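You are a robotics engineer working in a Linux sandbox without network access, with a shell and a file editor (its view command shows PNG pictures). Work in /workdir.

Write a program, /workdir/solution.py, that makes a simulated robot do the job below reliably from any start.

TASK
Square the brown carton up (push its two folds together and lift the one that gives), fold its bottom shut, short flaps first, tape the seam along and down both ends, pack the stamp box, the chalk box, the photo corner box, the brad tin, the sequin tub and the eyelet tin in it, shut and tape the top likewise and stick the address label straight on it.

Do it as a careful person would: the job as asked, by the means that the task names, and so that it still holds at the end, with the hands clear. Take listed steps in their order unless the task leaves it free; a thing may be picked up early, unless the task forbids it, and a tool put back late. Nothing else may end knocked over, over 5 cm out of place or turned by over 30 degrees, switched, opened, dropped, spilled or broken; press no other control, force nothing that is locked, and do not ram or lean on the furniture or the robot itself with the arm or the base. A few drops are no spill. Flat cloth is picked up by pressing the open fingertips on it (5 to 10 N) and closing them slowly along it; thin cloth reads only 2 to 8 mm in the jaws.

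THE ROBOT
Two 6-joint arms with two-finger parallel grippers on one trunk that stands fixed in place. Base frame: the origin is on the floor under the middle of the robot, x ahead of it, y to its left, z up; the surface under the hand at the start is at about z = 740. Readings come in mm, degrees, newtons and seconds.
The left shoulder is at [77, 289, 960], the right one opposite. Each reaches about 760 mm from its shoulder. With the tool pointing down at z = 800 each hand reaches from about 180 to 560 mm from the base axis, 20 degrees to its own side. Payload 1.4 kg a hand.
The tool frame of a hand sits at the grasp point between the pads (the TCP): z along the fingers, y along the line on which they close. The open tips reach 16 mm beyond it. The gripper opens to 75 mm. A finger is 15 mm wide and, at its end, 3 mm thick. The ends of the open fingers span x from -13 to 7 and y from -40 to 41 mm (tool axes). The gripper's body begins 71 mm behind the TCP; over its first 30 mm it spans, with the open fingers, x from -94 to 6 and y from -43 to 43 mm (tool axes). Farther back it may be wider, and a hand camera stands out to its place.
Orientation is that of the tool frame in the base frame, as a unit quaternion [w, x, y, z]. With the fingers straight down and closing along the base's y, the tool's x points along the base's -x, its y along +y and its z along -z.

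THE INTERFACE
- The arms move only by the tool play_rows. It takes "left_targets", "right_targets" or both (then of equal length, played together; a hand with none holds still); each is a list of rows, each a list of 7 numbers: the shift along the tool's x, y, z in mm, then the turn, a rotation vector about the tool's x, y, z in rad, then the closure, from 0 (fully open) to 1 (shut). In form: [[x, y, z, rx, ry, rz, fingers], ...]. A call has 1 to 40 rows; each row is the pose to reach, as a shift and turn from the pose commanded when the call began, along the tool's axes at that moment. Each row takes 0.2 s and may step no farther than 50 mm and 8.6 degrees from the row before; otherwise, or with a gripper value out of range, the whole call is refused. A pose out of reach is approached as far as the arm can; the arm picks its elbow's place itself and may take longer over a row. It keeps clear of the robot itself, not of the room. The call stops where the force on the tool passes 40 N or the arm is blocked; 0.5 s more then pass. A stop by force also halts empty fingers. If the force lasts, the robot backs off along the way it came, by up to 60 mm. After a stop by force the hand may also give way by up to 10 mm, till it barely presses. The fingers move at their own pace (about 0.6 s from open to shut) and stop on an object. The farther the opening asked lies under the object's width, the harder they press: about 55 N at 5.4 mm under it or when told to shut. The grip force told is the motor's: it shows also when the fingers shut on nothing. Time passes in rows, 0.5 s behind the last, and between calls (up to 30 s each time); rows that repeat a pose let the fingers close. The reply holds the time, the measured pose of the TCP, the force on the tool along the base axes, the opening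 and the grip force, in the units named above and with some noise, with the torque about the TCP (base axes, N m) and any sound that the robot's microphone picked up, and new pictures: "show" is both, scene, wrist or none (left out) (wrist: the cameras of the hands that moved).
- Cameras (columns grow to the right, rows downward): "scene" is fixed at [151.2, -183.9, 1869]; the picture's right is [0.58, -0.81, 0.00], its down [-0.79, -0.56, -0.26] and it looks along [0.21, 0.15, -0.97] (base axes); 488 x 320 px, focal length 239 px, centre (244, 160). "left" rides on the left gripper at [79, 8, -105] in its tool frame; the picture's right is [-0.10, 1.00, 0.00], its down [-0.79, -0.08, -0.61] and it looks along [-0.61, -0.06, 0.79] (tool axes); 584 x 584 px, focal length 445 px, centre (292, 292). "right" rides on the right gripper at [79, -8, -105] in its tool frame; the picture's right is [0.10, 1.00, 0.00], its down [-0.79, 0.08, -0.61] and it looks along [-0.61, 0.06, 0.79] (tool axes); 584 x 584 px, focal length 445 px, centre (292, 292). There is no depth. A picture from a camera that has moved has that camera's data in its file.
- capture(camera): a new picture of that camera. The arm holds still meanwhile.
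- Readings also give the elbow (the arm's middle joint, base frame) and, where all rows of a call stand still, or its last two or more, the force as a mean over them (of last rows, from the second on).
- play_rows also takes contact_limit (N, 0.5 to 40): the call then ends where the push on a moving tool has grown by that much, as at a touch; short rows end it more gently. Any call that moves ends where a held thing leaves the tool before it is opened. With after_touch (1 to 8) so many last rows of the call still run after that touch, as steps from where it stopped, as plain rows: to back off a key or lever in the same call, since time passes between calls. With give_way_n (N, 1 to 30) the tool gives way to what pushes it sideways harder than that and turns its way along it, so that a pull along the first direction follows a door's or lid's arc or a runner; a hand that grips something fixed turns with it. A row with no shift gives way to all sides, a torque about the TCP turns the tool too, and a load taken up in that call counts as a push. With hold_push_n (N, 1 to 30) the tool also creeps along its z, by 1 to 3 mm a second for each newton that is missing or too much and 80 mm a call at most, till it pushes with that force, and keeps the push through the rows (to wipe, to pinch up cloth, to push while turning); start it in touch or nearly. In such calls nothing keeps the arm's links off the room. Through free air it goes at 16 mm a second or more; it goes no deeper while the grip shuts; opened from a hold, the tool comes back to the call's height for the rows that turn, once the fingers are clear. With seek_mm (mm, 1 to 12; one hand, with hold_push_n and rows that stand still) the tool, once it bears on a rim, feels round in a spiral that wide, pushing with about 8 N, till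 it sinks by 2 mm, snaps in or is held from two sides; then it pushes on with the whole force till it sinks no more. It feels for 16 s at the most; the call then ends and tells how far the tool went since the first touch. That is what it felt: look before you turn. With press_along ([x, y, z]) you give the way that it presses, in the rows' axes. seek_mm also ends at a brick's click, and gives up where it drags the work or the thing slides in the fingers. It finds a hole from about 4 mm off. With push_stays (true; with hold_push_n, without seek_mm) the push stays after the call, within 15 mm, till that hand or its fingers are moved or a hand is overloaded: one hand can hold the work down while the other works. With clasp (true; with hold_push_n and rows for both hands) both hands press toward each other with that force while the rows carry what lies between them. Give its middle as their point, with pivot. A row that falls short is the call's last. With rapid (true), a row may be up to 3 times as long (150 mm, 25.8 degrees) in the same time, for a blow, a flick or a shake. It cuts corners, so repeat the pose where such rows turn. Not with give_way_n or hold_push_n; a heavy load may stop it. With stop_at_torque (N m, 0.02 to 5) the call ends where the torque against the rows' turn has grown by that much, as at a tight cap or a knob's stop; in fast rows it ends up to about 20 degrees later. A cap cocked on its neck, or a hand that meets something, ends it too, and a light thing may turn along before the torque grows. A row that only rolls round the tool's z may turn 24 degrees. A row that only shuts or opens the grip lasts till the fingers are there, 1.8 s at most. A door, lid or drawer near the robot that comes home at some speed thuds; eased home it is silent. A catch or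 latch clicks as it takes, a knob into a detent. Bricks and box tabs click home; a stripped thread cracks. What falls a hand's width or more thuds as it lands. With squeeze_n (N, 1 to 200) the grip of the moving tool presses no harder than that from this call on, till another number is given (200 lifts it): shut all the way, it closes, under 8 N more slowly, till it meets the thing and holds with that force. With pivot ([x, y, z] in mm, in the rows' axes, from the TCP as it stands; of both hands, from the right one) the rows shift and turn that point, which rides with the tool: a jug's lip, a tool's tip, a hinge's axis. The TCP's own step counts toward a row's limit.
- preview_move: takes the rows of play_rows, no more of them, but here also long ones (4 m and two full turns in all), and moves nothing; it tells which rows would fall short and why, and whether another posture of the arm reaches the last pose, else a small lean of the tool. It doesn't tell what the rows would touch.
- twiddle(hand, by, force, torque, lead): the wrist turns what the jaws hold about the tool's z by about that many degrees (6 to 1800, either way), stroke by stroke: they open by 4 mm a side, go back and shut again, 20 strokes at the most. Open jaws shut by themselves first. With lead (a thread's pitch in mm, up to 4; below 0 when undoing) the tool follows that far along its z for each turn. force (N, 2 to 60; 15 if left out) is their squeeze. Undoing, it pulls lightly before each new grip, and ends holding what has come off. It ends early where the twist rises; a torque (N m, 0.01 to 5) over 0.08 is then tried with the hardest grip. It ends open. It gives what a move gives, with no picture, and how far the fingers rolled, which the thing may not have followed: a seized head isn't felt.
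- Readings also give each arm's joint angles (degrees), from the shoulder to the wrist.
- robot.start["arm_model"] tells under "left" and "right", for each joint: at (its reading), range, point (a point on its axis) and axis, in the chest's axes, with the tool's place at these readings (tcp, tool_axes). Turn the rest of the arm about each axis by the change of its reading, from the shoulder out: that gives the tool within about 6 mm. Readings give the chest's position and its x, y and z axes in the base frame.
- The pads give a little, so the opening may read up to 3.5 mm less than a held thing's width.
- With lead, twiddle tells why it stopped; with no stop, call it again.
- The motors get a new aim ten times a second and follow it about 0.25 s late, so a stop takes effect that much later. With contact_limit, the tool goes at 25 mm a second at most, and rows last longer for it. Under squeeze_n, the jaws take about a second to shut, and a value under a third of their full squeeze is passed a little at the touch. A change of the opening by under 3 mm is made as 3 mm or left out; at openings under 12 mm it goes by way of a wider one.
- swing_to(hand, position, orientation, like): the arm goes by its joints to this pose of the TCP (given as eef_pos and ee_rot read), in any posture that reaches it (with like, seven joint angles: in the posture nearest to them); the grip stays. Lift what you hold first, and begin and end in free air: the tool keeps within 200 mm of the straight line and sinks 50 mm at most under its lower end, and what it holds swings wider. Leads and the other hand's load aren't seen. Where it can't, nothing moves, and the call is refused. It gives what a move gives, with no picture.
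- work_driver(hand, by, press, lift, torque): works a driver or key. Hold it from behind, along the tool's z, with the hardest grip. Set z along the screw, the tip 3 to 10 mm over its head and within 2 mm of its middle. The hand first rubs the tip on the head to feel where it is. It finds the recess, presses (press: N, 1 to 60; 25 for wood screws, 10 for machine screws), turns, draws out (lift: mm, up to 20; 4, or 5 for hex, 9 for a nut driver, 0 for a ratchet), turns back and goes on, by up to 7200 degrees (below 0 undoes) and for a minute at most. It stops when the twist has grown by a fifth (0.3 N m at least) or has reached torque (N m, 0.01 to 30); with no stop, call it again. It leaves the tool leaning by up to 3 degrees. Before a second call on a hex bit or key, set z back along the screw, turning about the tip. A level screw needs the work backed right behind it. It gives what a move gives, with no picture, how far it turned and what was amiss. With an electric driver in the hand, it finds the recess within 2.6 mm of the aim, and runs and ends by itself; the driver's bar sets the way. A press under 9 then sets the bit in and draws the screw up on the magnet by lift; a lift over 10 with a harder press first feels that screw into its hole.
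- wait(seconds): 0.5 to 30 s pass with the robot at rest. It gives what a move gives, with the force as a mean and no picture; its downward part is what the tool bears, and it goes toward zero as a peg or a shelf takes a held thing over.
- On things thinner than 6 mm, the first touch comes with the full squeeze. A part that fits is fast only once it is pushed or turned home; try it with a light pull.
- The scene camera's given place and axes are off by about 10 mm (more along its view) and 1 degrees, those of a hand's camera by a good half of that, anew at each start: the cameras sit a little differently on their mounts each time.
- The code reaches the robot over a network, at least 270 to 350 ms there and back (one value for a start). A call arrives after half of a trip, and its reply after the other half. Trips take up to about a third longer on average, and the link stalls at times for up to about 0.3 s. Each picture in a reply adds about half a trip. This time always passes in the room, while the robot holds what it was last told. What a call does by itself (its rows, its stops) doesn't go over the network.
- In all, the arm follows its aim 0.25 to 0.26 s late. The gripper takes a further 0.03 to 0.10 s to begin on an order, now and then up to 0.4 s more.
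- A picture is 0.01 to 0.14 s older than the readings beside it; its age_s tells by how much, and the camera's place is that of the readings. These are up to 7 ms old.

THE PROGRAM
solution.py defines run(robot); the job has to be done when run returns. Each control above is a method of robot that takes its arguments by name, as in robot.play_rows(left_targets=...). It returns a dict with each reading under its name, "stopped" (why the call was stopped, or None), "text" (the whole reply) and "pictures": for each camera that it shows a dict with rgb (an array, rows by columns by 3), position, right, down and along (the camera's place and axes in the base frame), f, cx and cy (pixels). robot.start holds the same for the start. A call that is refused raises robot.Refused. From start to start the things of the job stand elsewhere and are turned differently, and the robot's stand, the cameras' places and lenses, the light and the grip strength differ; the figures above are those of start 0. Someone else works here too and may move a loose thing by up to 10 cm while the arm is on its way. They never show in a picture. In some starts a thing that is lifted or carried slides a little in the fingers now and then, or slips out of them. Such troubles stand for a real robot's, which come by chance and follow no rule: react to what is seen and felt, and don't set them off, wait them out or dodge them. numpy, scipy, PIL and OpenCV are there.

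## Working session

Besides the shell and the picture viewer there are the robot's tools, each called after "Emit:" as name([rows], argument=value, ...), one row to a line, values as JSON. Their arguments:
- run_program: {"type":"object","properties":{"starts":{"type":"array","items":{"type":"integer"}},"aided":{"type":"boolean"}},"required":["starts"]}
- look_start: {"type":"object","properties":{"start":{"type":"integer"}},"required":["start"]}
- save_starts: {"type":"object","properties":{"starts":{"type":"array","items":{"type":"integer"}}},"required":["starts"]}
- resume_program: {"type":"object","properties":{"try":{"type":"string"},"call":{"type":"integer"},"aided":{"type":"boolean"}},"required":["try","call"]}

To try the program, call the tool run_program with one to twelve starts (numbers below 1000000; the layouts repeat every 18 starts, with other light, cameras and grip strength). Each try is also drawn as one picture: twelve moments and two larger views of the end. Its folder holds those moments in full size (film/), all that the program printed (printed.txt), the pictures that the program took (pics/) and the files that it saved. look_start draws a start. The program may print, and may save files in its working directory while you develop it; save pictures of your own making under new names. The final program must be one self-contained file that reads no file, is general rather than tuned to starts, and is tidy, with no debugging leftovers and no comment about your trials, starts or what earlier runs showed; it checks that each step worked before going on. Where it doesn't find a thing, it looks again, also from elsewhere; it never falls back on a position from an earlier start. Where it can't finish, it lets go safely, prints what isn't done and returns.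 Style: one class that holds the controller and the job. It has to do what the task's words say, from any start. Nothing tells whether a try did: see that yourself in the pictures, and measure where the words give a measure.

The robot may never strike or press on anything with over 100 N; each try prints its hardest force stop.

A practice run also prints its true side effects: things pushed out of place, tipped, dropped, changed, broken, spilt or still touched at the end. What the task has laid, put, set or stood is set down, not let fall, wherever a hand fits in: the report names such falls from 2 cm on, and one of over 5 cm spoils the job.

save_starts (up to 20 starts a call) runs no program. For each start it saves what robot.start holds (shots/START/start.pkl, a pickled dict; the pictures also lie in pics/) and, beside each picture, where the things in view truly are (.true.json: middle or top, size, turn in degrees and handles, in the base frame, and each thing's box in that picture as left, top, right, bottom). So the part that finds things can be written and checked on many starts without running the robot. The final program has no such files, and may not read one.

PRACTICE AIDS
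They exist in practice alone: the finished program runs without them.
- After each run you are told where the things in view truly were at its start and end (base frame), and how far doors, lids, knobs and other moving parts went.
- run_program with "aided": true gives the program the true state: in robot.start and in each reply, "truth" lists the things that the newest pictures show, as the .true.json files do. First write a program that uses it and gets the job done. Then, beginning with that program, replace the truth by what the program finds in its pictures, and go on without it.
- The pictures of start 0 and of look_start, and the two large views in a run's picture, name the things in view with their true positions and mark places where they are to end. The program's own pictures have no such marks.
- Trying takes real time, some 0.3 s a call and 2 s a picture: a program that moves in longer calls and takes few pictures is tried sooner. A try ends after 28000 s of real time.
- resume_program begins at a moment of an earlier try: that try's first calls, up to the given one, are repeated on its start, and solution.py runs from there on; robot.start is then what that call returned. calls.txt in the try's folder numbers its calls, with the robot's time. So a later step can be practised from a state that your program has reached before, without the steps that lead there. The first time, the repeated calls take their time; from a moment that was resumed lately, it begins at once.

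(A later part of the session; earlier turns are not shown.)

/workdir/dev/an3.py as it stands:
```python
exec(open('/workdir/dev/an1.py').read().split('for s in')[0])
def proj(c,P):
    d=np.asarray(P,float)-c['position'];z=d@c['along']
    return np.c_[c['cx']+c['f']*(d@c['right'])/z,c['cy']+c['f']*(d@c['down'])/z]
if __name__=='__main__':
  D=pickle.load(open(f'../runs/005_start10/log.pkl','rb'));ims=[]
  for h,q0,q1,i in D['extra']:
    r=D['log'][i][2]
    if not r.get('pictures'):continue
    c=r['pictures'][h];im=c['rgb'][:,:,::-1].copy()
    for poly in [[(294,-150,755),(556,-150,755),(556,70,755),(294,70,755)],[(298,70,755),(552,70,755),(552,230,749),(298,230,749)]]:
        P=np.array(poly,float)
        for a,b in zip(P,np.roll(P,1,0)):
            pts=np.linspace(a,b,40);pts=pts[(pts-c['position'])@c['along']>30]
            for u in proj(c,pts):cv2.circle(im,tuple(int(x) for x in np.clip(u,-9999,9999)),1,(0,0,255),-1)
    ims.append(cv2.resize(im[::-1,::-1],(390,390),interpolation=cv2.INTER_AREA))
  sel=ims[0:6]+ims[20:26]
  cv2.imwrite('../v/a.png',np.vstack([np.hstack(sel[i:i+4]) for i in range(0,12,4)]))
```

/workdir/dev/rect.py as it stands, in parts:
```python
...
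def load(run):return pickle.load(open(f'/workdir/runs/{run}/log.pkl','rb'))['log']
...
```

Emit:
run_program(starts=[1,2,3,4,5,6,7,8,9], aided=true)

```text
start 1: the program ran to its end; ended at 79 s after 18 calls; force stops 0; side effects: none; picture: runs/080_start1/film.png
truly, at the start (base frame, mm): brown carton middle [325.0, 70.0, 743.0], turned -90.0 degrees; stamp box middle [219.0, -313.0, 755.0], turned 95.0 degrees; brown carton inside top [280.0, 70.0, 825.0], turned -90.0 degrees; chalk box middle [358.0, -280.0, 751.0], turned -110.0 degrees; photo corner box middle [498.0, -302.0, 757.0], turned 98.0 degrees; brad tin middle [348.0, -384.0, 752.0], turned -78.0 degrees; sequin tub middle [362.0, -471.0, 759.0], turned 23.0 degrees; eyelet tin middle [542.0, 438.0, 755.0], turned 54.0 degrees; address label middle [445.0, -408.0, 815.0], turned -90.0 degrees; brown carton front bottom flap middle [234.0, 70.0, 743.0], turned to 0.0 degrees (shut 90.0, open 0.0); brown carton left bottom flap middle [238.0, 100.0, 750.0], turned to 0.0 degrees (shut 90.0, open 0.0); brown carton left wall middle [325.0, 100.0, 750.0], turned to 2.0 degrees (shut 90.0, open 0.0); brown carton back bottom flap middle [234.0, -90.0, 753.0], turned to 0.0 degrees (shut 90.0, open 0.0); brown carton back wall middle [325.0, -90.0, 753.0], turned to 178.0 degrees (shut 90.0, open 0.0); label feeder middle [471.0, -408.0, 777.0], turned -90.0 degrees; brown carton left top flap middle [412.0, 100.0, 750.0], turned to 0.0 degrees (shut 90.0, open 0.0)
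truly, at the end (base frame, mm): brown carton middle [325.0, 70.0, 743.0], turned -90.0 degrees; stamp box middle [219.0, -313.0, 755.0], turned 95.0 degrees; brown carton inside top [280.0, 70.0, 825.0], turned -90.0 degrees; chalk box middle [358.0, -280.0, 751.0], turned -110.0 degrees; photo corner box middle [498.0, -302.0, 757.0], turned 98.0 degrees; brad tin middle [348.0, -384.0, 752.0], turned -78.0 degrees; sequin tub middle [362.0, -471.0, 759.0], turned 23.0 degrees; eyelet tin middle [542.0, 438.0, 755.0], turned 54.0 degrees; address label middle [445.0, -408.0, 815.0], turned -90.0 degrees; red tape gun middle [349.0, 272.0, 769.0], turned 0.0 degrees; label feeder middle [471.0, -408.0, 777.0], turned -90.0 degrees; brown carton right bottom flap middle [238.0, -120.0, 746.0], turned to -0.0 degrees (shut 90.0, open 0.0); brown carton right wall middle [325.0, -120.0, 746.0], turned to 2.0 degrees (shut 90.0, open 0.0); brown carton left bottom flap middle [238.0, 100.0, 750.0], turned to 0.0 degrees (shut 90.0, open 0.0); brown carton back bottom flap middle [234.0, -90.0, 753.0], turned to 0.0 degrees (shut 90.0, open 0.0); brown carton left wall middle [325.0, 100.0, 750.0], turned to 2.0 degrees (shut 90.0, open 0.0)
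truly, parts that move: brown carton front bottom flap turns from 90 (shut) to 0 (open) degrees: 0 at the start, 0 to 0 on the way, 0 at the end; brown carton left bottom flap turns from 90 (shut) to 0 (open) degrees: 0 at the start, 0 to 0 on the way, 0 at the end; brown carton left wall turns from 90 (shut) to 0 (open) degrees: 2 at the start, 2 to 2 on the way, 2 at the end; brown carton back bottom flap turns from 90 (shut) to 0 (open) degrees: 0 at the start, 0 to 0 on the way, 0 at the end; brown carton back wall turns from 90 (shut) to 0 (open) degrees: 178 at the start, 178 to 178 on the way, 178 at the end; brown carton left top flap turns from 90 (shut) to 0 (open) degrees: 0 at the start, 0 to 0 on the way, 0 at the end; brown carton front top flap turns from 90 (shut) to 0 (open) degrees: 0 at the start, 0 to 0 on the way, 0 at the end; brown carton back top flap turns from 90 (shut) to 0 (open) degrees: 0 at the start, 0 to 0 on the way, 0 at the end

start 2: the program ran to its end; ended at 79 s after 18 calls; force stops 0; side effects: none; picture: runs/080_start2/film.png
truly, at the start (base frame, mm): brown carton middle [313.0, 27.0, 743.0], turned -100.0 degrees; brown carton inside top [269.0, 35.0, 825.0], turned -100.0 degrees; chalk box middle [492.0, -150.0, 752.0], turned 15.0 degrees; photo corner box middle [266.0, -284.0, 757.0], turned -134.0 degrees; brad tin middle [214.0, -496.0, 752.0], turned 18.0 degrees; sequin tub middle [471.0, -332.0, 759.0], turned 52.0 degrees; eyelet tin middle [498.0, 423.0, 755.0], turned -52.0 degrees; address label middle [412.0, -466.0, 815.0], turned -69.0 degrees; brown carton left wall middle [318.0, 57.0, 750.0], turned to 2.0 degrees (shut 90.0, open 0.0); brown carton left bottom flap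 middle [232.0, 73.0, 750.0], turned to 0.0 degrees (shut 90.0, open 0.0); brown carton front bottom flap middle [223.0, 44.0, 743.0], turned to 0.0 degrees (shut 90.0, open 0.0); brown carton left top flap middle [404.0, 41.0, 750.0], turned to 0.0 degrees (shut 90.0, open 0.0); brown carton front top flap middle [403.0, 11.0, 743.0], turned to 0.0 degrees (shut 90.0, open 0.0); brown carton back wall middle [284.0, -130.0, 753.0], turned to 178.0 degrees (shut 90.0, open 0.0); brown carton back bottom flap middle [194.0, -114.0, 753.0], turned to 0.0 degrees (shut 90.0, open 0.0); brown carton right wall middle [279.0, -160.0, 746.0], turned to 2.0 degrees (shut 90.0, open 0.0)
truly, at the end (base frame, mm): brown carton middle [313.0, 27.0, 743.0], turned -100.0 degrees; stamp box middle [204.0, -378.0, 755.0], turned -36.0 degrees; brown carton inside top [269.0, 35.0, 825.0], turned -100.0 degrees; chalk box middle [492.0, -150.0, 752.0], turned 15.0 degrees; photo corner box middle [266.0, -284.0, 757.0], turned -134.0 degrees; brad tin middle [214.0, -496.0, 752.0], turned 18.0 degrees; sequin tub middle [471.0, -332.0, 759.0], turned 52.0 degrees; eyelet tin middle [498.0, 423.0, 755.0], turned -52.0 degrees; address label middle [412.0, -466.0, 815.0], turned -69.0 degrees; red tape gun middle [405.0, 291.0, 769.0], turned 3.0 degrees; label feeder middle [436.0, -457.0, 777.0], turned -69.0 degrees; brown carton right wall middle [279.0, -160.0, 746.0], turned to 2.0 degrees (shut 90.0, open 0.0); brown carton right top flap middle [365.0, -175.0, 746.0], turned to -0.0 degrees (shut 90.0, open 0.0); brown carton right bottom flap middle [193.0, -144.0, 746.0], turned to -0.0 degrees (shut 90.0, open 0.0); brown carton back wall middle [284.0, -130.0, 753.0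], turned to 178.0 degrees (shut 90.0, open 0.0); brown carton back top flap middle [374.0, -146.0, 753.0], turned to 0.0 degrees (shut 90.0, open 0.0)
truly, parts that move: brown carton left wall turns from 90 (shut) to 0 (open) degrees: 2 at the start, 2 to 2 on the way, 2 at the end; brown carton left bottom flap turns from 90 (shut) to 0 (open) degrees: 0 at the start, 0 to 0 on the way, 0 at the end; brown carton front bottom flap turns from 90 (shut) to 0 (open) degrees: 0 at the start, 0 to 0 on the way, 0 at the end; brown carton left top flap turns from 90 (shut) to 0 (open) degrees: 0 at the start, 0 to 0 on the way, 0 at the end; brown carton front top flap turns from 90 (shut) to 0 (open) degrees: 0 at the start, 0 to 0 on the way, 0 at the end; brown carton back wall turns from 90 (shut) to 0 (open) degrees: 178 at the start, 178 to 178 on the way, 178 at the end; brown carton back bottom flap turns from 90 (shut) to 0 (open) degrees: 0 at the start, 0 to 0 on the way, 0 at the end; brown carton right wall turns from 90 (shut) to 0 (open) degrees: 2 at the start, 2 to 2 on the way, 2 at the end

start 3: the program ran to its end; ended at 79 s after 18 calls; force stops 0; side effects: none; picture: runs/080_start3/film.png
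truly, at the start (base frame, mm): brown carton middle [294.0, 114.0, 743.0], turned -80.0 degrees; stamp box middle [389.0, -346.0, 755.0], turned -177.0 degrees; brown carton inside top [250.0, 106.0, 825.0], turned -80.0 degrees; chalk box middle [588.0, -211.0, 751.0], turned -75.0 degrees; photo corner box middle [292.0, -281.0, 757.0], turned -161.0 degrees; brad tin middle [242.0, -440.0, 752.0], turned 110.0 degrees; sequin tub middle [332.0, -457.0, 759.0], turned 123.0 degrees; eyelet tin middle [638.0, 382.0, 755.0], turned 112.0 degrees; address label middle [489.0, -401.0, 815.0], turned -88.0 degrees; brown carton back wall middle [321.0, -44.0, 753.0], turned to 178.0 degrees (shut 90.0, open 0.0); brown carton back bottom flap middle [231.0, -59.0, 753.0], turned to 0.0 degrees (shut 90.0, open 0.0); brown carton front bottom flap middle [204.0, 98.0, 743.0], turned to 0.0 degrees (shut 90.0, open 0.0); brown carton left wall middle [289.0, 144.0, 750.0], turned to 2.0 degrees (shut 90.0, open 0.0); brown carton left bottom flap middle [203.0, 129.0, 750.0], turned to 0.0 degrees (shut 90.0, open 0.0); brown carton right wall middle [327.0, -74.0, 746.0], turned to 2.0 degrees (shut 90.0, open 0.0); brown carton back top flap middle [411.0, -28.0, 753.0], turned to 0.0 degrees (shut 90.0, open 0.0)
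truly, at the end (base frame, mm): brown carton middle [294.0, 114.0, 743.0], turned -80.0 degrees; stamp box middle [389.0, -346.0, 755.0], turned -177.0 degrees; brown carton inside top [250.0, 106.0, 825.0], turned -80.0 degrees; chalk box middle [588.0, -211.0, 751.0], turned -75.0 degrees; photo corner box middle [292.0, -281.0, 757.0], turned -161.0 degrees; brad tin middle [242.0, -440.0, 752.0], turned 110.0 degrees; sequin tub middle [332.0, -457.0, 759.0], turned 123.0 degrees; eyelet tin middle [638.0, 382.0, 755.0], turned 112.0 degrees; address label middle [489.0, -401.0, 815.0], turned -88.0 degrees; red tape gun middle [391.0, 357.0, 769.0], turned 19.0 degrees; brown carton left wall middle [289.0, 144.0, 750.0], turned to 2.0 degrees (shut 90.0, open 0.0); brown carton left bottom flap middle [203.0, 129.0, 750.0], turned to 0.0 degrees (shut 90.0, open 0.0); brown carton left top flap middle [375.0, 158.0, 750.0], turned to 0.0 degrees (shut 90.0, open 0.0); label feeder middle [515.0, -400.0, 777.0], turned -88.0 degrees; brown carton front bottom flap middle [204.0, 98.0, 743.0], turned to 0.0 degrees (shut 90.0, open 0.0); brown carton front top flap middle [384.0, 129.0, 743.0], turned to 0.0 degrees (shut 90.0, open 0.0)
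truly, parts that move: brown carton back wall turns from 90 (shut) to 0 (open) degrees: 178 at the start, 178 to 178 on the way, 178 at the end; brown carton back bottom flap turns from 90 (shut) to 0 (open) degrees: 0 at the start, 0 to 0 on the way, 0 at the end; brown carton front bottom flap turns from 90 (shut) to 0 (open) degrees: 0 at the start, 0 to 0 on the way, 0 at the end; brown carton left wall turns from 90 (shut) to 0 (open) degrees: 2 at the start, 2 to 2 on the way, 2 at the end; brown carton left bottom flap turns from 90 (shut) to 0 (open) degrees: 0 at the start, 0 to 0 on the way, 0 at the end; brown carton right wall turns from 90 (shut) to 0 (open) degrees: 2 at the start, 2 to 2 on the way, 2 at the end; brown carton back top flap turns from 90 (shut) to 0 (open) degrees: 0 at the start, 0 to 0 on the way, 0 at the end; brown carton left top flap turns from 90 (shut) to 0 (open) degrees: 0 at the start, 0 to 0 on the way, 0 at the end

start 4: the program ran to its end; ended at 78 s after 18 calls; force stops 0; side effects: none; picture: runs/080_start4/film.png
truly, at the start (base frame, mm): brown carton middle [431.0, 120.0, 743.0], turned -91.0 degrees; stamp box middle [368.0, -372.0, 755.0], turned -114.0 degrees; brown carton inside top [386.0, 121.0, 825.0], turned -91.0 degrees; chalk box middle [536.0, -197.0, 751.0], turned -91.0 degrees; photo corner box middle [649.0, 14.0, 758.0], turned -108.0 degrees; brad tin middle [497.0, -379.0, 752.0], turned -57.0 degrees; sequin tub middle [464.0, -174.0, 759.0], turned 63.0 degrees; eyelet tin middle [569.0, 547.0, 755.0], turned 162.0 degrees; address label middle [600.0, -330.0, 815.0], turned -92.0 degrees; brown carton back bottom flap middle [335.0, -37.0, 753.0], turned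 to 0.0 degrees (shut 90.0, open 0.0); brown carton back wall middle [427.0, -40.0, 753.0], turned to 178.0 degrees (shut 90.0, open 0.0); brown carton left bottom flap middle [344.0, 153.0, 750.0], turned to 0.0 degrees (shut 90.0, open 0.0); brown carton front bottom flap middle [339.0, 123.0, 743.0], turned to 0.0 degrees (shut 90.0, open 0.0); brown carton left wall middle [431.0, 150.0, 750.0], turned to 2.0 degrees (shut 90.0, open 0.0); brown carton back top flap middle [518.0, -42.0, 753.0], turned to 0.0 degrees (shut 90.0, open 0.0); brown carton left top flap middle [519.0, 148.0, 750.0], turned to 0.0 degrees (shut 90.0, open 0.0)
truly, at the end (base frame, mm): brown carton middle [431.0, 120.0, 743.0], turned -91.0 degrees; stamp box middle [368.0, -372.0, 755.0], turned -114.0 degrees; brown carton inside top [386.0, 121.0, 825.0], turned -91.0 degrees; chalk box middle [536.0, -197.0, 751.0], turned -91.0 degrees; photo corner box middle [649.0, 14.0, 758.0], turned -108.0 degrees; brad tin middle [497.0, -379.0, 752.0], turned -57.0 degrees; eyelet tin middle [569.0, 547.0, 755.0], turned 162.0 degrees; address label middle [600.0, -330.0, 815.0], turned -92.0 degrees; brown carton left bottom flap middle [344.0, 153.0, 750.0], turned to 0.0 degrees (shut 90.0, open 0.0); red tape gun middle [469.0, 403.0, 769.0], turned 8.0 degrees; brown carton front bottom flap middle [339.0, 123.0, 743.0], turned to 0.0 degrees (shut 90.0, open 0.0); brown carton left wall middle [431.0, 150.0, 750.0], turned to 2.0 degrees (shut 90.0, open 0.0); brown carton right bottom flap middle [339.0, -67.0, 746.0], turned to -0.0 degrees (shut 90.0, open 0.0); brown carton back bottom flap middle [335.0, -37.0, 753.0], turned to 0.0 degrees (shut 90.0, open 0.0); brown carton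 right wall middle [426.0, -70.0, 746.0], turned to 2.0 degrees (shut 90.0, open 0.0); brown carton left top flap middle [519.0, 148.0, 750.0], turned to 0.0 degrees (shut 90.0, open 0.0)
truly, parts that move: brown carton back bottom flap turns from 90 (shut) to 0 (open) degrees: 0 at the start, 0 to 0 on the way, 0 at the end; brown carton back wall turns from 90 (shut) to 0 (open) degrees: 178 at the start, 178 to 178 on the way, 178 at the end; brown carton left bottom flap turns from 90 (shut) to 0 (open) degrees: 0 at the start, 0 to 0 on the way, 0 at the end; brown carton front bottom flap turns from 90 (shut) to 0 (open) degrees: 0 at the start, 0 to 0 on the way, 0 at the end; brown carton left wall turns from 90 (shut) to 0 (open) degrees: 2 at the start, 2 to 2 on the way, 2 at the end; brown carton back top flap turns from 90 (shut) to 0 (open) degrees: 0 at the start, 0 to 0 on the way, 0 at the end; brown carton left top flap turns from 90 (shut) to 0 (open) degrees: 0 at the start, 0 to 0 on the way, 0 at the end; brown carton right wall turns from 90 (shut) to 0 (open) degrees: 2 at the start, 2 to 2 on the way, 2 at the end
  TEXT 4 the right forearm leant on something, up to 34 N | hardest press of base, trunk or arm so far: 34 N | stopped in row 11 (right hand): the arm was blocked; the commanded pose is now the measured one
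  TEXT 5 the right forearm leant on something, up to 6 N | hardest press of base, trunk or arm so far: 34 N
  TEXT 6 hardest press of base, trunk or arm so far: 34 N
  TEXT 7 hardest press of base, trunk or arm so far: 34 N
  TEXT 8 hardest press of base, trunk or arm so far: 34 N
  TEXT 9 hardest press of base, trunk or arm so far: 34 N
  TEXT 10 hardest press of base, trunk or arm so far: 34 N
  TEXT 11 hardest press of base, trunk or arm so far: 34 N
  TEXT 12 hardest press of base, trunk or arm so far: 34 N
  TEXT 13 hardest press of base, trunk or arm so far: 34 N
  TEXT 14 hardest press of base, trunk or arm so far: 34 N
  TEXT 15 hardest press of base, trunk or arm so far: 34 N
  TEXT 16 hardest press of base, trunk or arm so far: 34 N
  TEXT 17 hardest press of base, trunk or arm so far: 34 N

start 5: the program ran to its end; ended at 79 s after 18 calls; force stops 0; side effects: none; picture: runs/080_start5/film.png
truly, at the start (base frame, mm): stamp box middle [375.0, -326.0, 755.0], turned 76.0 degrees; brown carton inside top [342.0, 30.0, 825.0], turned -101.0 degrees; chalk box middle [336.0, -433.0, 751.0], turned -77.0 degrees; photo corner box middle [589.0, 1.0, 758.0], turned -76.0 degrees; brad tin middle [458.0, -380.0, 752.0], turned -150.0 degrees; sequin tub middle [598.0, -255.0, 760.0], turned 132.0 degrees; eyelet tin middle [671.0, 257.0, 755.0], turned 134.0 degrees; address label middle [618.0, -450.0, 815.0], turned -94.0 degrees; red tape gun middle [421.0, 232.0, 769.0], turned 1.0 degrees; brown carton left bottom flap middle [306.0, 68.0, 750.0], turned to 0.0 degrees (shut 90.0, open 0.0); brown carton right wall middle [349.0, -165.0, 746.0], turned to 2.0 degrees (shut 90.0, open 0.0); brown carton left wall middle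 [391.0, 51.0, 750.0], turned to 2.0 degrees (shut 90.0, open 0.0); brown carton front bottom flap middle [296.0, 39.0, 743.0], turned to 0.0 degrees (shut 90.0, open 0.0); brown carton back bottom flap middle [265.0, -118.0, 753.0], turned to 0.0 degrees (shut 90.0, open 0.0); brown carton right top flap middle [435.0, -182.0, 746.0], turned to -0.0 degrees (shut 90.0, open 0.0); brown carton back wall middle [355.0, -135.0, 753.0], turned to 178.0 degrees (shut 90.0, open 0.0)
truly, at the end (base frame, mm): brown carton middle [386.0, 22.0, 743.0], turned -101.0 degrees; stamp box middle [375.0, -326.0, 755.0], turned 76.0 degrees; brown carton inside top [342.0, 30.0, 825.0], turned -101.0 degrees; chalk box middle [336.0, -433.0, 751.0], turned -77.0 degrees; photo corner box middle [589.0, 1.0, 758.0], turned -76.0 degrees; brad tin middle [458.0, -380.0, 752.0], turned -150.0 degrees; sequin tub middle [598.0, -255.0, 760.0], turned 132.0 degrees; eyelet tin middle [671.0, 257.0, 755.0], turned 134.0 degrees; address label middle [618.0, -450.0, 815.0], turned -94.0 degrees; brown carton right bottom flap middle [263.0, -148.0, 746.0], turned to -0.0 degrees (shut 90.0, open 0.0); red tape gun middle [421.0, 232.0, 769.0], turned 1.0 degrees; brown carton right wall middle [349.0, -165.0, 746.0], turned to 2.0 degrees (shut 90.0, open 0.0); brown carton back bottom flap middle [265.0, -118.0, 753.0], turned to 0.0 degrees (shut 90.0, open 0.0); brown carton back wall middle [355.0, -135.0, 753.0], turned to 178.0 degrees (shut 90.0, open 0.0); brown carton right top flap middle [435.0, -182.0, 746.0], turned to -0.0 degrees (shut 90.0, open 0.0); brown carton back top flap middle [444.0, -153.0, 753.0], turned to 0.0 degrees (shut 90.0, open 0.0)
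truly, parts that move: brown carton left bottom flap turns from 90 (shut) to 0 (open) degrees: 0 at the start, 0 to 0 on the way, 0 at the end; brown carton right wall turns from 90 (shut) to 0 (open) degrees: 2 at the start, 2 to 2 on the way, 2 at the end; brown carton left wall turns from 90 (shut) to 0 (open) degrees: 2 at the start, 2 to 2 on the way, 2 at the end; brown carton front bottom flap turns from 90 (shut) to 0 (open) degrees: 0 at the start, 0 to 0 on the way, 0 at the end; brown carton back bottom flap turns from 90 (shut) to 0 (open) degrees: 0 at the start, 0 to 0 on the way, 0 at the end; brown carton right top flap turns from 90 (shut) to 0 (open) degrees: -0 at the start, -0 to -0 on the way, -0 at the end; brown carton back wall turns from 90 (shut) to 0 (open) degrees: 178 at the start, 178 to 178 on the way, 178 at the end; brown carton back top flap turns from 90 (shut) to 0 (open) degrees: 0 at the start, 0 to 0 on the way, 0 at the end

start 6: the program ran to its end; ended at 81 s after 18 calls; force stops 0; side effects: none; picture: runs/080_start6/film.png
truly, at the start (base frame, mm): brown carton middle [410.0, 116.0, 743.0], turned -80.0 degrees; stamp box middle [370.0, -229.0, 755.0], turned 179.0 degrees; brown carton inside top [366.0, 109.0, 825.0], turned -80.0 degrees; chalk box middle [332.0, -416.0, 751.0], turned -32.0 degrees; photo corner box middle [531.0, -206.0, 758.0], turned -72.0 degrees; brad tin middle [527.0, -468.0, 752.0], turned 127.0 degrees; sequin tub middle [438.0, -360.0, 759.0], turned 22.0 degrees; eyelet tin middle [667.0, 333.0, 755.0], turned -106.0 degrees; address label middle [597.0, -345.0, 815.0], turned -79.0 degrees; brown carton left bottom flap middle [319.0, 131.0, 750.0], turned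 to 0.0 degrees (shut 90.0, open 0.0); brown carton front bottom flap middle [320.0, 100.0, 743.0], turned to 0.0 degrees (shut 90.0, open 0.0); brown carton right bottom flap middle [357.0, -86.0, 746.0], turned to -0.0 degrees (shut 90.0, open 0.0); brown carton left wall middle [405.0, 146.0, 750.0], turned to 2.0 degrees (shut 90.0, open 0.0); brown carton back bottom flap middle [348.0, -57.0, 753.0], turned to 0.0 degrees (shut 90.0, open 0.0); brown carton right wall middle [443.0, -71.0, 746.0], turned to 2.0 degrees (shut 90.0, open 0.0); brown carton back wall middle [438.0, -41.0, 753.0], turned to 178.0 degrees (shut 90.0, open 0.0)
truly, at the end (base frame, mm): brown carton middle [410.0, 116.0, 743.0], turned -80.0 degrees; stamp box middle [370.0, -229.0, 755.0], turned 179.0 degrees; chalk box middle [332.0, -416.0, 751.0], turned -32.0 degrees; photo corner box middle [531.0, -206.0, 758.0], turned -72.0 degrees; brad tin middle [527.0, -468.0, 752.0], turned 127.0 degrees; sequin tub middle [438.0, -360.0, 759.0], turned 22.0 degrees; eyelet tin middle [667.0, 333.0, 755.0], turned -106.0 degrees; address label middle [597.0, -345.0, 815.0], turned -79.0 degrees; red tape gun middle [425.0, 356.0, 769.0], turned -17.0 degrees; brown carton left bottom flap middle [319.0, 131.0, 750.0], turned to 0.0 degrees (shut 90.0, open 0.0); brown carton left wall middle [405.0, 146.0, 750.0], turned to 2.0 degrees (shut 90.0, open 0.0); brown carton front bottom flap middle [320.0, 100.0, 743.0], turned to 0.0 degrees (shut 90.0, open 0.0); brown carton right bottom flap middle [357.0, -86.0, 746.0], turned to -0.0 degrees (shut 90.0, open 0.0); brown carton left top flap middle [491.0, 161.0, 750.0], turned to 0.0 degrees (shut 90.0, open 0.0); brown carton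 back bottom flap middle [348.0, -57.0, 753.0], turned to 0.0 degrees (shut 90.0, open 0.0); brown carton front top flap middle [500.0, 132.0, 743.0], turned to 0.0 degrees (shut 90.0, open 0.0)
truly, parts that move: brown carton left bottom flap turns from 90 (shut) to 0 (open) degrees: 0 at the start, 0 to 0 on the way, 0 at the end; brown carton front bottom flap turns from 90 (shut) to 0 (open) degrees: 0 at the start, 0 to 0 on the way, 0 at the end; brown carton right bottom flap turns from 90 (shut) to 0 (open) degrees: -0 at the start, -0 to -0 on the way, -0 at the end; brown carton left wall turns from 90 (shut) to 0 (open) degrees: 2 at the start, 2 to 2 on the way, 2 at the end; brown carton back bottom flap turns from 90 (shut) to 0 (open) degrees: 0 at the start, 0 to 0 on the way, 0 at the end; brown carton right wall turns from 90 (shut) to 0 (open) degrees: 2 at the start, 2 to 2 on the way, 2 at the end; brown carton back wall turns from 90 (shut) to 0 (open) degrees: 178 at the start, 178 to 178 on the way, 178 at the end; brown carton left top flap turns from 90 (shut) to 0 (open) degrees: 0 at the start, 0 to 0 on the way, 0 at the end

start 7: the program ran to its end; ended at 80 s after 18 calls; force stops 0; side effects: none; picture: runs/080_start7/film.png
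truly, at the start (base frame, mm): brown carton middle [467.0, 139.0, 743.0], turned -74.0 degrees; stamp box middle [370.0, -193.0, 755.0], turned -103.0 degrees; brown carton inside top [424.0, 126.0, 825.0], turned -74.0 degrees; chalk box middle [536.0, -210.0, 751.0], turned 43.0 degrees; photo corner box middle [683.0, -207.0, 757.0], turned 166.0 degrees; brad tin middle [350.0, -332.0, 752.0], turned -103.0 degrees; sequin tub middle [492.0, -299.0, 759.0], turned -82.0 degrees; eyelet tin middle [712.0, 353.0, 755.0], turned 77.0 degrees; address label middle [647.0, -326.0, 815.0], turned -109.0 degrees; brown carton back bottom flap middle [424.0, -40.0, 753.0], turned to 0.0 degrees (shut 90.0, open 0.0); brown carton right bottom flap middle [436.0, -68.0, 746.0], turned to -0.0 degrees (shut 90.0, open 0.0); brown carton left bottom flap middle [374.0, 143.0, 750.0], turned to 0.0 degrees (shut 90.0, open 0.0); brown carton front bottom flap middle [379.0, 113.0, 743.0], turned to 0.0 degrees (shut 90.0, open 0.0); brown carton left wall middle [458.0, 168.0, 750.0], turned to 2.0 degrees (shut 90.0, open 0.0); brown carton back wall middle [512.0, -15.0, 753.0], turned to 178.0 degrees (shut 90.0, open 0.0); brown carton left top flap middle [542.0, 192.0, 750.0], turned to 0.0 degrees (shut 90.0, open 0.0)
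truly, at the end (base frame, mm): brown carton middle [467.0, 139.0, 743.0], turned -74.0 degrees; stamp box middle [370.0, -193.0, 755.0], turned -103.0 degrees; brown carton inside top [424.0, 126.0, 825.0], turned -74.0 degrees; chalk box middle [536.0, -210.0, 751.0], turned 43.0 degrees; photo corner box middle [683.0, -207.0, 757.0], turned 166.0 degrees; brad tin middle [350.0, -332.0, 752.0], turned -103.0 degrees; sequin tub middle [492.0, -299.0, 759.0], turned -82.0 degrees; eyelet tin middle [712.0, 353.0, 755.0], turned 77.0 degrees; address label middle [647.0, -326.0, 815.0], turned -109.0 degrees; brown carton left bottom flap middle [374.0, 143.0, 750.0], turned to 0.0 degrees (shut 90.0, open 0.0); red tape gun middle [486.0, 412.0, 769.0], turned 2.0 degrees; brown carton front bottom flap middle [379.0, 113.0, 743.0], turned to 0.0 degrees (shut 90.0, open 0.0); brown carton left wall middle [458.0, 168.0, 750.0], turned to 2.0 degrees (shut 90.0, open 0.0); brown carton left top flap middle [542.0, 192.0, 750.0], turned to 0.0 degrees (shut 90.0, open 0.0); brown carton right bottom flap middle [436.0, -68.0, 746.0], turned to -0.0 degrees (shut 90.0, open 0.0); brown carton back bottom flap middle [424.0, -40.0, 753.0], turned to 0.0 degrees (shut 90.0, open 0.0)
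truly, parts that move: brown carton back bottom flap turns from 90 (shut) to 0 (open) degrees: 0 at the start, 0 to 0 on the way, 0 at the end; brown carton right bottom flap turns from 90 (shut) to 0 (open) degrees: -0 at the start, -0 to -0 on the way, -0 at the end; brown carton left bottom flap turns from 90 (shut) to 0 (open) degrees: 0 at the start, 0 to 0 on the way, 0 at the end; brown carton front bottom flap turns from 90 (shut) to 0 (open) degrees: 0 at the start, 0 to 0 on the way, 0 at the end; brown carton left wall turns from 90 (shut) to 0 (open) degrees: 2 at the start, 2 to 2 on the way, 2 at the end; brown carton back wall turns from 90 (shut) to 0 (open) degrees: 178 at the start, 178 to 178 on the way, 178 at the end; brown carton left top flap turns from 90 (shut) to 0 (open) degrees: 0 at the start, 0 to 0 on the way, 0 at the end; brown carton right wall turns from 90 (shut) to 0 (open) degrees: 2 at the start, 2 to 2 on the way, 2 at the end

start 8: the program ran to its end; ended at 79 s after 18 calls; force stops 0; side effects: none; picture: runs/080_start8/film.png
truly, at the start (base frame, mm): brown carton middle [499.0, 87.0, 743.0], turned -106.0 degrees; stamp box middle [333.0, -220.0, 755.0], turned -19.0 degrees; brown carton inside top [457.0, 100.0, 825.0], turned -106.0 degrees; chalk box middle [406.0, -310.0, 751.0], turned 7.0 degrees; photo corner box middle [498.0, -488.0, 757.0], turned -173.0 degrees; brad tin middle [406.0, -416.0, 752.0], turned -1.0 degrees; sequin tub middle [533.0, -311.0, 759.0], turned 54.0 degrees; eyelet tin middle [691.0, 493.0, 755.0], turned 92.0 degrees; address label middle [709.0, -276.0, 815.0], turned -106.0 degrees; brown carton front bottom flap middle [412.0, 113.0, 743.0],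 turned to 0.0 degrees (shut 90.0, open 0.0); brown carton left bottom flap middle [424.0, 141.0, 750.0], turned to 0.0 degrees (shut 90.0, open 0.0); brown carton back bottom flap middle [367.0, -40.0, 753.0], turned to 0.0 degrees (shut 90.0, open 0.0); brown carton left wall middle [508.0, 116.0, 750.0], turned to 2.0 degrees (shut 90.0, open 0.0); brown carton right bottom flap middle [362.0, -70.0, 746.0], turned to -0.0 degrees (shut 90.0, open 0.0); brown carton back wall middle [454.0, -66.0, 753.0], turned to 178.0 degrees (shut 90.0, open 0.0); brown carton right wall middle [446.0, -95.0, 746.0], turned to 2.0 degrees (shut 90.0, open 0.0)
truly, at the end (base frame, mm): brown carton middle [499.0, 87.0, 743.0], turned -106.0 degrees; stamp box middle [333.0, -220.0, 755.0], turned -19.0 degrees; brown carton inside top [457.0, 100.0, 825.0], turned -106.0 degrees; chalk box middle [406.0, -310.0, 751.0], turned 7.0 degrees; photo corner box middle [498.0, -488.0, 757.0], turned -173.0 degrees; brad tin middle [406.0, -416.0, 752.0], turned -1.0 degrees; sequin tub middle [533.0, -311.0, 759.0], turned 54.0 degrees; eyelet tin middle [691.0, 493.0, 755.0], turned 92.0 degrees; red tape gun middle [515.0, 339.0, 769.0], turned -10.0 degrees; brown carton left bottom flap middle [424.0, 141.0, 750.0], turned to 0.0 degrees (shut 90.0, open 0.0); brown carton front bottom flap middle [412.0, 113.0, 743.0], turned to 0.0 degrees (shut 90.0, open 0.0); brown carton right bottom flap middle [362.0, -70.0, 746.0], turned to -0.0 degrees (shut 90.0, open 0.0); brown carton back bottom flap middle [367.0, -40.0, 753.0], turned to 0.0 degrees (shut 90.0, open 0.0); brown carton left wall middle [508.0, 116.0, 750.0], turned to 2.0 degrees (shut 90.0, open 0.0); brown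 carton back wall middle [454.0, -66.0, 753.0], turned to 178.0 degrees (shut 90.0, open 0.0); brown carton right top flap middle [530.0, -120.0, 746.0], turned to -0.0 degrees (shut 90.0, open 0.0)
truly, parts that move: brown carton front bottom flap turns from 90 (shut) to 0 (open) degrees: 0 at the start, 0 to 0 on the way, 0 at the end; brown carton left bottom flap turns from 90 (shut) to 0 (open) degrees: 0 at the start, 0 to 0 on the way, 0 at the end; brown carton back bottom flap turns from 90 (shut) to 0 (open) degrees: 0 at the start, 0 to 0 on the way, 0 at the end; brown carton left wall turns from 90 (shut) to 0 (open) degrees: 2 at the start, 2 to 2 on the way, 2 at the end; brown carton right bottom flap turns from 90 (shut) to 0 (open) degrees: -0 at the start, -0 to -0 on the way, -0 at the end; brown carton back wall turns from 90 (shut) to 0 (open) degrees: 178 at the start, 178 to 178 on the way, 178 at the end; brown carton right wall turns from 90 (shut) to 0 (open) degrees: 2 at the start, 2 to 2 on the way, 2 at the end; brown carton left top flap turns from 90 (shut) to 0 (open) degrees: 0 at the start, 0 to 0 on the way, 0 at the end

start 9: the program ran to its end; ended at 80 s after 18 calls; force stops 0; side effects: none; picture: runs/080_start9/film.png
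truly, at the start (base frame, mm): brown carton middle [346.0, 58.0, 743.0], turned -52.0 degrees; stamp box middle [277.0, -289.0, 755.0], turned -93.0 degrees; brown carton inside top [310.0, 31.0, 825.0], turned -52.0 degrees; chalk box middle [353.0, -326.0, 751.0], turned -87.0 degrees; photo corner box middle [440.0, -252.0, 758.0], turned 46.0 degrees; brad tin middle [441.0, -333.0, 752.0], turned 94.0 degrees; sequin tub middle [425.0, -429.0, 759.0], turned 6.0 degrees; eyelet tin middle [541.0, 438.0, 755.0], turned 102.0 degrees; address label middle [553.0, -318.0, 815.0], turned -107.0 degrees; brown carton left bottom flap middle [258.0, 28.0, 750.0], turned to 0.0 degrees (shut 90.0, open 0.0); brown carton front bottom flap middle [274.0, 2.0, 743.0], turned to 0.0 degrees (shut 90.0, open 0.0); brown carton left wall middle [327.0, 82.0, 750.0], turned to 2.0 degrees (shut 90.0, open 0.0); brown carton left top flap middle [396.0, 136.0, 750.0], turned to 0.0 degrees (shut 90.0, open 0.0); brown carton back bottom flap middle [373.0, -124.0, 753.0], turned to 0.0 degrees (shut 90.0, open 0.0); brown carton front top flap middle [417.0, 115.0, 743.0], turned to 0.0 degrees (shut 90.0, open 0.0); brown carton back wall middle [444.0, -67.0, 753.0], turned to 178.0 degrees (shut 90.0, open 0.0)
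truly, at the end (base frame, mm): brown carton middle [346.0, 58.0, 743.0], turned -52.0 degrees; stamp box middle [277.0, -289.0, 755.0], turned -93.0 degrees; brown carton inside top [310.0, 31.0, 825.0], turned -52.0 degrees; chalk box middle [353.0, -326.0, 751.0], turned -87.0 degrees; photo corner box middle [440.0, -252.0, 758.0], turned 46.0 degrees; brad tin middle [441.0, -333.0, 752.0], turned 94.0 degrees; sequin tub middle [425.0, -429.0, 759.0], turned 6.0 degrees; eyelet tin middle [541.0, 438.0, 755.0], turned 102.0 degrees; address label middle [553.0, -318.0, 815.0], turned -107.0 degrees; red tape gun middle [403.0, 293.0, 769.0], turned -6.0 degrees; brown carton right bottom flap middle [394.0, -145.0, 746.0], turned to -0.0 degrees (shut 90.0, open 0.0); brown carton back bottom flap middle [373.0, -124.0, 753.0], turned to 0.0 degrees (shut 90.0, open 0.0); brown carton left top flap middle [396.0, 136.0, 750.0], turned to 0.0 degrees (shut 90.0, open 0.0); brown carton left wall middle [327.0, 82.0, 750.0], turned to 2.0 degrees (shut 90.0, open 0.0); brown carton front top flap middle [417.0, 115.0, 743.0], turned to 0.0 degrees (shut 90.0, open 0.0); label feeder middle [577.0, -326.0, 777.0], turned -107.0 degrees
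truly, parts that move: brown carton left bottom flap turns from 90 (shut) to 0 (open) degrees: 0 at the start, 0 to 0 on the way, 0 at the end; brown carton front bottom flap turns from 90 (shut) to 0 (open) degrees: 0 at the start, 0 to 0 on the way, 0 at the end; brown carton left wall turns from 90 (shut) to 0 (open) degrees: 2 at the start, 2 to 2 on the way, 2 at the end; brown carton left top flap turns from 90 (shut) to 0 (open) degrees: 0 at the start, 0 to 0 on the way, 0 at the end; brown carton back bottom flap turns from 90 (shut) to 0 (open) degrees: 0 at the start, 0 to 0 on the way, 0 at the end; brown carton front top flap turns from 90 (shut) to 0 (open) degrees: 0 at the start, 0 to 0 on the way, 0 at the end; brown carton back wall turns from 90 (shut) to 0 (open) degrees: 178 at the start, 178 to 178 on the way, 178 at the end; brown carton back top flap turns from 90 (shut) to 0 (open) degrees: 0 at the start, 0 to 0 on the way, 0 at the end
```

```bash
cd /workdir; ls runs/080_start4 runs/080_start4/film runs/080_start4/pics | head -70; head -12 runs/080_start4/calls.txt | cut -c1-200
```

```text
runs/080_start4:
calls.txt
film
film.png
log.pkl
pics
printed.txt
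solution.py
states.pkl

runs/080_start4/film:
00_0s.png
01_6s.png
02_13s.png
03_21s.png
04_32s.png
05_39s.png
06_47s.png
07_59s.png
08_70s.png
09_77s.png
10_78s.png
11_78s.png

runs/080_start4/pics:
000_left.json
000_left.png
000_right.json
000_right.png
000_scene.json
000_scene.png
002_right.json
002_right.png
004_right.json
004_right.png
005_right.json
005_right.png
007_right.json
007_right.png
009_right.json
009_right.png
010_right.json
010_right.png
012_right.json
012_right.png
013_right.json
013_right.png
015_left.json
015_left.png
016_left.json
016_left.png
018_left.json
018_left.png
019_left.json
019_left.png
021_left.json
021_left.png
022_left.json
022_left.png
024_left.json
024_left.png
025_left.json
025_left.png
027_scene.json
027_scene.png
1 2.3 s play_rows
2 6.3 s play_rows
3 9.5 s play_rows
4 12.6 s play_rows
5 21.1 s play_rows
6 24.9 s play_rows
7 32.0 s play_rows
8 37.0 s play_rows
9 39.4 s play_rows
10 43.7 s play_rows
11 46.7 s play_rows
12 50.2 s play_rows
```

View /workdir/runs/080_start4/film.png

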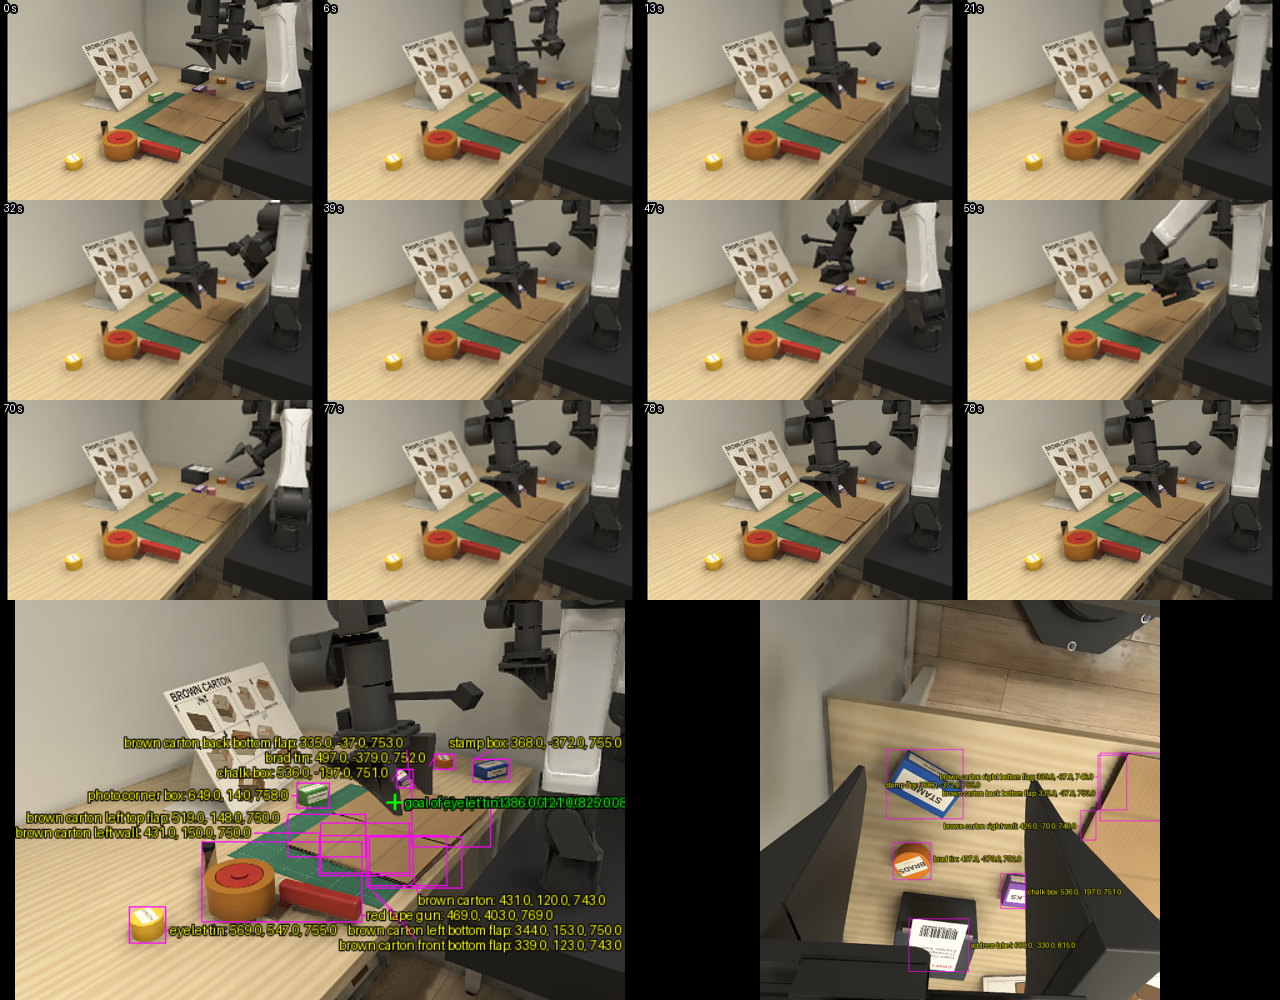

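```bash
cd /workdir/dev; cat rect.py ba2.py; python3 - <<'EOF'
import pickle
d=pickle.load(open('/workdir/runs/080_start4/log.pkl','rb'))
for i,l in enumerate(d['log'][:6]):
    r=l[2];print(i,r.get('right_joint angles'),r.get('right_elbow'),r.get('right_eef_pos'),[t['name'] for t in r.get('truth',[]) if 'carton' not in t['name']])
print(d['log'][2][2]['pictures']['right'].keys())
names=set()
for l in d['log']:
    for t in l[2].get('truth',[]):names.add(t['name'])
print(names)
EOF
```

```text
import pickle,sys
exec(open('/workdir/dev/p0_head.py').read())
np.set_printoptions(precision=1,suppress=True,linewidth=170)
A=lambda *a:np.array(a,float)
OFF={'left':np.radians([0.4,0.66,-0.85,0.89,-0.43,-0.42]),'right':np.radians([0.47,-0.54,1.,-0.93,-1.44,1.53])}
def load(run):return pickle.load(open(f'/workdir/runs/{run}/log.pkl','rb'))['log']
def cam(r,h):
    p=r['pictures'][h];C=np.array(p['position']);M=np.column_stack([p['right'],p['down'],p['along']])
    if h!='scene':
        w,x,y,z=r[h+'_ee_rot'];R=Rotation.from_quat([x,y,z,w]).as_matrix();t=np.array(r[h+'_eef_pos'])
        q=inverse(h,t,R)[0];t2,R2=forward(h,q+OFF[h])[:2]
        C=t2+R2@R.T@(C-t);M=R2@R.T@M
    return C,M,p['f'],p['cx'],p['cy'],p['rgb']
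def rect(c,o,u,v,ur,vr,s):
    C,M,f,cx,cy,im=c
    U,V=np.meshgrid(np.arange(*ur,1/s),np.arange(vr[1],vr[0],-1/s))
    P=(o+U[...,None]*u+V[...,None]*v-C)@M
    out=cv2.remap(im[...,::-1].copy(),(cx+f*P[...,0]/P[...,2]-.5).astype('f4'),(cy+f*P[...,1]/P[...,2]-.5).astype('f4'),cv2.INTER_CUBIC)
    for a in range(int(np.ceil(ur[0]/20))*20,int(ur[1]),20):
        x=int((a-ur[0])*s);out[::6,x]=(255,255,0);cv2.putText(out,str(a),(x+2,12),0,.4,(0,0,255))
    for a in range(int(np.ceil(vr[0]/20))*20,int(vr[1]),20):
        y=min(int((vr[1]-a)*s),len(out)-1);out[y,::6]=(255,255,0);cv2.putText(out,str(a),(2,y-2),0,.4,(0,0,255))
    return out
import sys,time
exec(open('/workdir/dev/an3.py').read().split("if __name__")[0])
from scipy.spatial import ConvexHull
s=int(sys.argv[1]);V,M=pickle.load(open(f'ba{s}.pkl','rb'));f=445.3;N=len(V)
def box(x0,x1,y0,y1,z0,z1):return [(x,y,z) for x in(x0,x1) for y in(y0,y1) for z in(z0,z1)]
CP=np.array(box(294,556,-146,66,751,755)+box(294,556,14,226,741,745)+box(374.5,475.5,-150,70,751,755)+box(374.5,475.5,10,230,741,745)+box(298,552,-146,-145,747,751)+box(374.5,475.5,-150,-149,747,751)+box(298,552,225,226,745,749)+box(374.5,475.5,229,230,745,749),float)
for v in V:
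    im=cv2.GaussianBlur(v['c']['rgb'],(0,0),0.8).astype(float);g=(im[...,1]-im[...,0])/(im.sum(2)/3+10)
    m=ndimage.binary_fill_holes(ndimage.binary_opening(ndimage.binary_closing(g>0.12,iterations=2),iterations=1))
    e=m&~ndimage.binary_erosion(m)&v['mask'];e[:4]=e[-4:]=0;e[:,:4]=e[:,-4:]=0
    yy,xx=np.nonzero(e);G=ndimage.gaussian_filter(m*1.,2);n=-np.c_[ndimage.sobel(G,1)[yy,xx],ndimage.sobel(G,0)[yy,xx]];n/=np.linalg.norm(n,axis=1)[:,None]+1e-9
    uv=np.c_[xx,yy]+0.5*n;o=np.clip(np.round(uv+5*n).astype(int),0,583);col=im[o[:,1],o[:,0]]
    br=col[:,2]/col[:,0];wood=(br>0.62)&(col[:,0]>130)&(br<0.85);card=(br<0.6)&(col[:,0]>70)&(col[:,1]/col[:,0]>0.68)
    pick=lambda u:u[np.random.permutation(len(u))[:60]]
    v['em'],v['ec']=pick(uv[wood]),pick(uv[card])
ia,ib=M[:,0].astype(int),M[:,1].astype(int)
def poses(x):
    return np.array([v['C'] for v in V])+x[:,:3],Rotation.from_rotvec(np.radians(x[:,3:])).as_matrix()@np.array([v['A'] for v in V])
def dirs(uv,h,g):
    u=(uv-291.5)/(f*(1+g[5+h]/100))[...,None];return np.c_[u*(1+g[7]/100*(u**2).sum(1))[:,None],np.ones(len(uv))]
hid=np.array([v['h']=='right' for v in V]).astype(int)
def resid(C,A,g):
    ra=np.einsum('nij,nj->ni',A[ia],dirs(M[:,2:4],hid[ia],g));rb=np.einsum('nij,nj->ni',A[ib],dirs(M[:,4:6],hid[ib],g));b=C[ib]-C[ia]
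    la,lb=np.cross(b,ra),np.cross(b,rb);out=[f*(la*rb).sum(1)/np.sqrt((la**2).sum(1)+(lb**2).sum(1))]
    for k,v in enumerate(V):
        d=dirs(v['em'],np.full(len(v['em']),hid[k]),g)@A[k].T;t=(740.7-C[k,2])/d[:,2];P=C[k]+d*t[:,None]
        l=(P-[g[0],g[1],0])@turn(Z,g[2]);out.append(np.maximum(np.abs(l[:,0])-g[3]/2,np.abs(l[:,1])-g[4]/2)*f/np.abs(t)*0.7)
        d=dirs(v['ec'],np.full(len(v['ec']),hid[k]),g)@A[k].T;u=d[:,:2]/-d[:,2:];w=CP-C[k];eq=ConvexHull(w[:,:2]/-w[:,2:]).equations
        out.append((u@eq[:,:2].T+eq[:,2]).max(1)*f*d[:,2]**2/np.linalg.norm(d,axis=1)*0.8)
    return np.concatenate(out)
own=[np.stack([ia,ib],1)]+[np.full((len(v['em'])+len(v['ec']),2),k) for k,v in enumerate(V)];own=np.vstack(own)
def solve():
    x=np.zeros((N,6));g=np.array([425,40,0,310,440,0,0,0.]);pri=np.r_[np.tile([1/10]*3+[1/3]*3,N),0,0,0,0,0,.3,.3,.3]+1e-4
    for it,sc in enumerate([20,20,10,10,5,5,3,2,1.5,1,1,1]):
        r=resid(*poses(x),g);J=np.zeros((len(r),N*6+8),np.float32)
        for k in range(N):
            for j in range(6):
                y=x.copy();y[k,j]+=0.01;J[:,k*6+j]=(resid(*poses(y),g)-r)/0.01 if it%3==0 else Jold[:,k*6+j]
        for j in range(8):
            y=g.copy();y[j]+=0.01;J[:,N*6+j]=(resid(*poses(x),y)-r)/0.01
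        Jold=J;w=1/(1+(r/sc)**2);Jd=J.astype(float)
        Hs=Jd.T@(Jd*w[:,None])+np.diag(pri**2);cur=np.r_[x.ravel(),0,0,0,0,0,g[5:]]
        d=np.linalg.solve(Hs,-Jd.T@(w*r)-pri**2*cur);x+=d[:-8].reshape(N,6);g+=d[-8:]
    print(np.median(np.abs(r[:len(M)])),np.median(np.abs(r[len(M):])),g)
    return x,g,Hs
x,g,Hs=solve();C,A=poses(x);sd=np.sqrt(np.diag(np.linalg.inv(Hs)))[:-8].reshape(N,6)
for k,v in enumerate(V):v['Ct'],v['At'],v['sd'],v['H']=C[k],A[k],sd[k],Hs[k*6:k*6+6,k*6:k*6+6];del v['c'],v['mask']
pickle.dump(V,open(f'true{s}.pkl','wb'))
if s==10:
  for k,v in enumerate(V):
    if k%2==0:print(v['h'][0],v['A'].T@x[k,:3],v['R'].T@x[k,3:],sd[k,[0,3]])
0 [31.5, 16.0, 0.0, 91.9, 70.9, 88.9, 30.7] [139.1, -251.1, 1214.0] [312.3, -115.5, 954.9] ['stamp box', 'chalk box', 'photo corner box', 'brad tin', 'sequin tub', 'eyelet tin', 'address label']
1 [31.5, 16.0, 0.0, 91.9, 70.9, 88.9, 30.7] [139.1, -251.1, 1214.0] [312.3, -115.3, 954.9] ['stamp box', 'chalk box', 'photo corner box', 'brad tin', 'sequin tub', 'eyelet tin', 'address label', 'red tape gun']
2 [9.0, 20.9, 0.0, 91.0, 68.6, 70.7, -86.1] [172.9, -282.1, 1207.1] [412.2, -230.6, 925.8] ['stamp box', 'chalk box', 'photo corner box', 'brad tin', 'sequin tub', 'eyelet tin', 'address label', 'label feeder']
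3 [32.4, 15.3, 0.0, 103.0, 35.7, 97.5, -94.2] [135.9, -252.1, 1215.1] [465.1, -119.6, 943.1] ['stamp box', 'chalk box', 'photo corner box', 'brad tin', 'sequin tub', 'eyelet tin', 'address label']
4 [31.2, -61.0, 0.0, 129.9, 61.3, 107.3, -92.7] [-120.0, -408.9, 1088.1] [248.4, -292.5, 1092.3] ['stamp box', 'chalk box', 'photo corner box', 'brad tin', 'sequin tub', 'eyelet tin', 'address label', 'red tape gun']
5 [-1.7, 2.1, 0.0, 133.2, 51.3, 26.3, 23.4] [89.0, -301.0, 1224.0] [253.7, -148.8, 965.4] ['stamp box', 'chalk box', 'photo corner box', 'brad tin', 'sequin tub', 'eyelet tin', 'address label', 'red tape gun']
dict_keys(['position', 'right', 'down', 'along', 'f', 'cx', 'cy', 'age_s', 'rgb'])
{'brown carton left bottom flap', 'brown carton right top flap', 'brown carton', 'photo corner box', 'label feeder', 'address label', 'brown carton back wall', 'chalk box', 'brown carton right wall', 'brown carton right bottom flap', 'stamp box', 'eyelet tin', 'brown carton inside', 'brown carton front bottom flap', 'brad tin', 'brown carton back bottom flap', 'brown carton front top flap', 'red tape gun', 'sequin tub', 'brown carton left wall', 'brown carton left top flap', 'brown carton back top flap'}
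```

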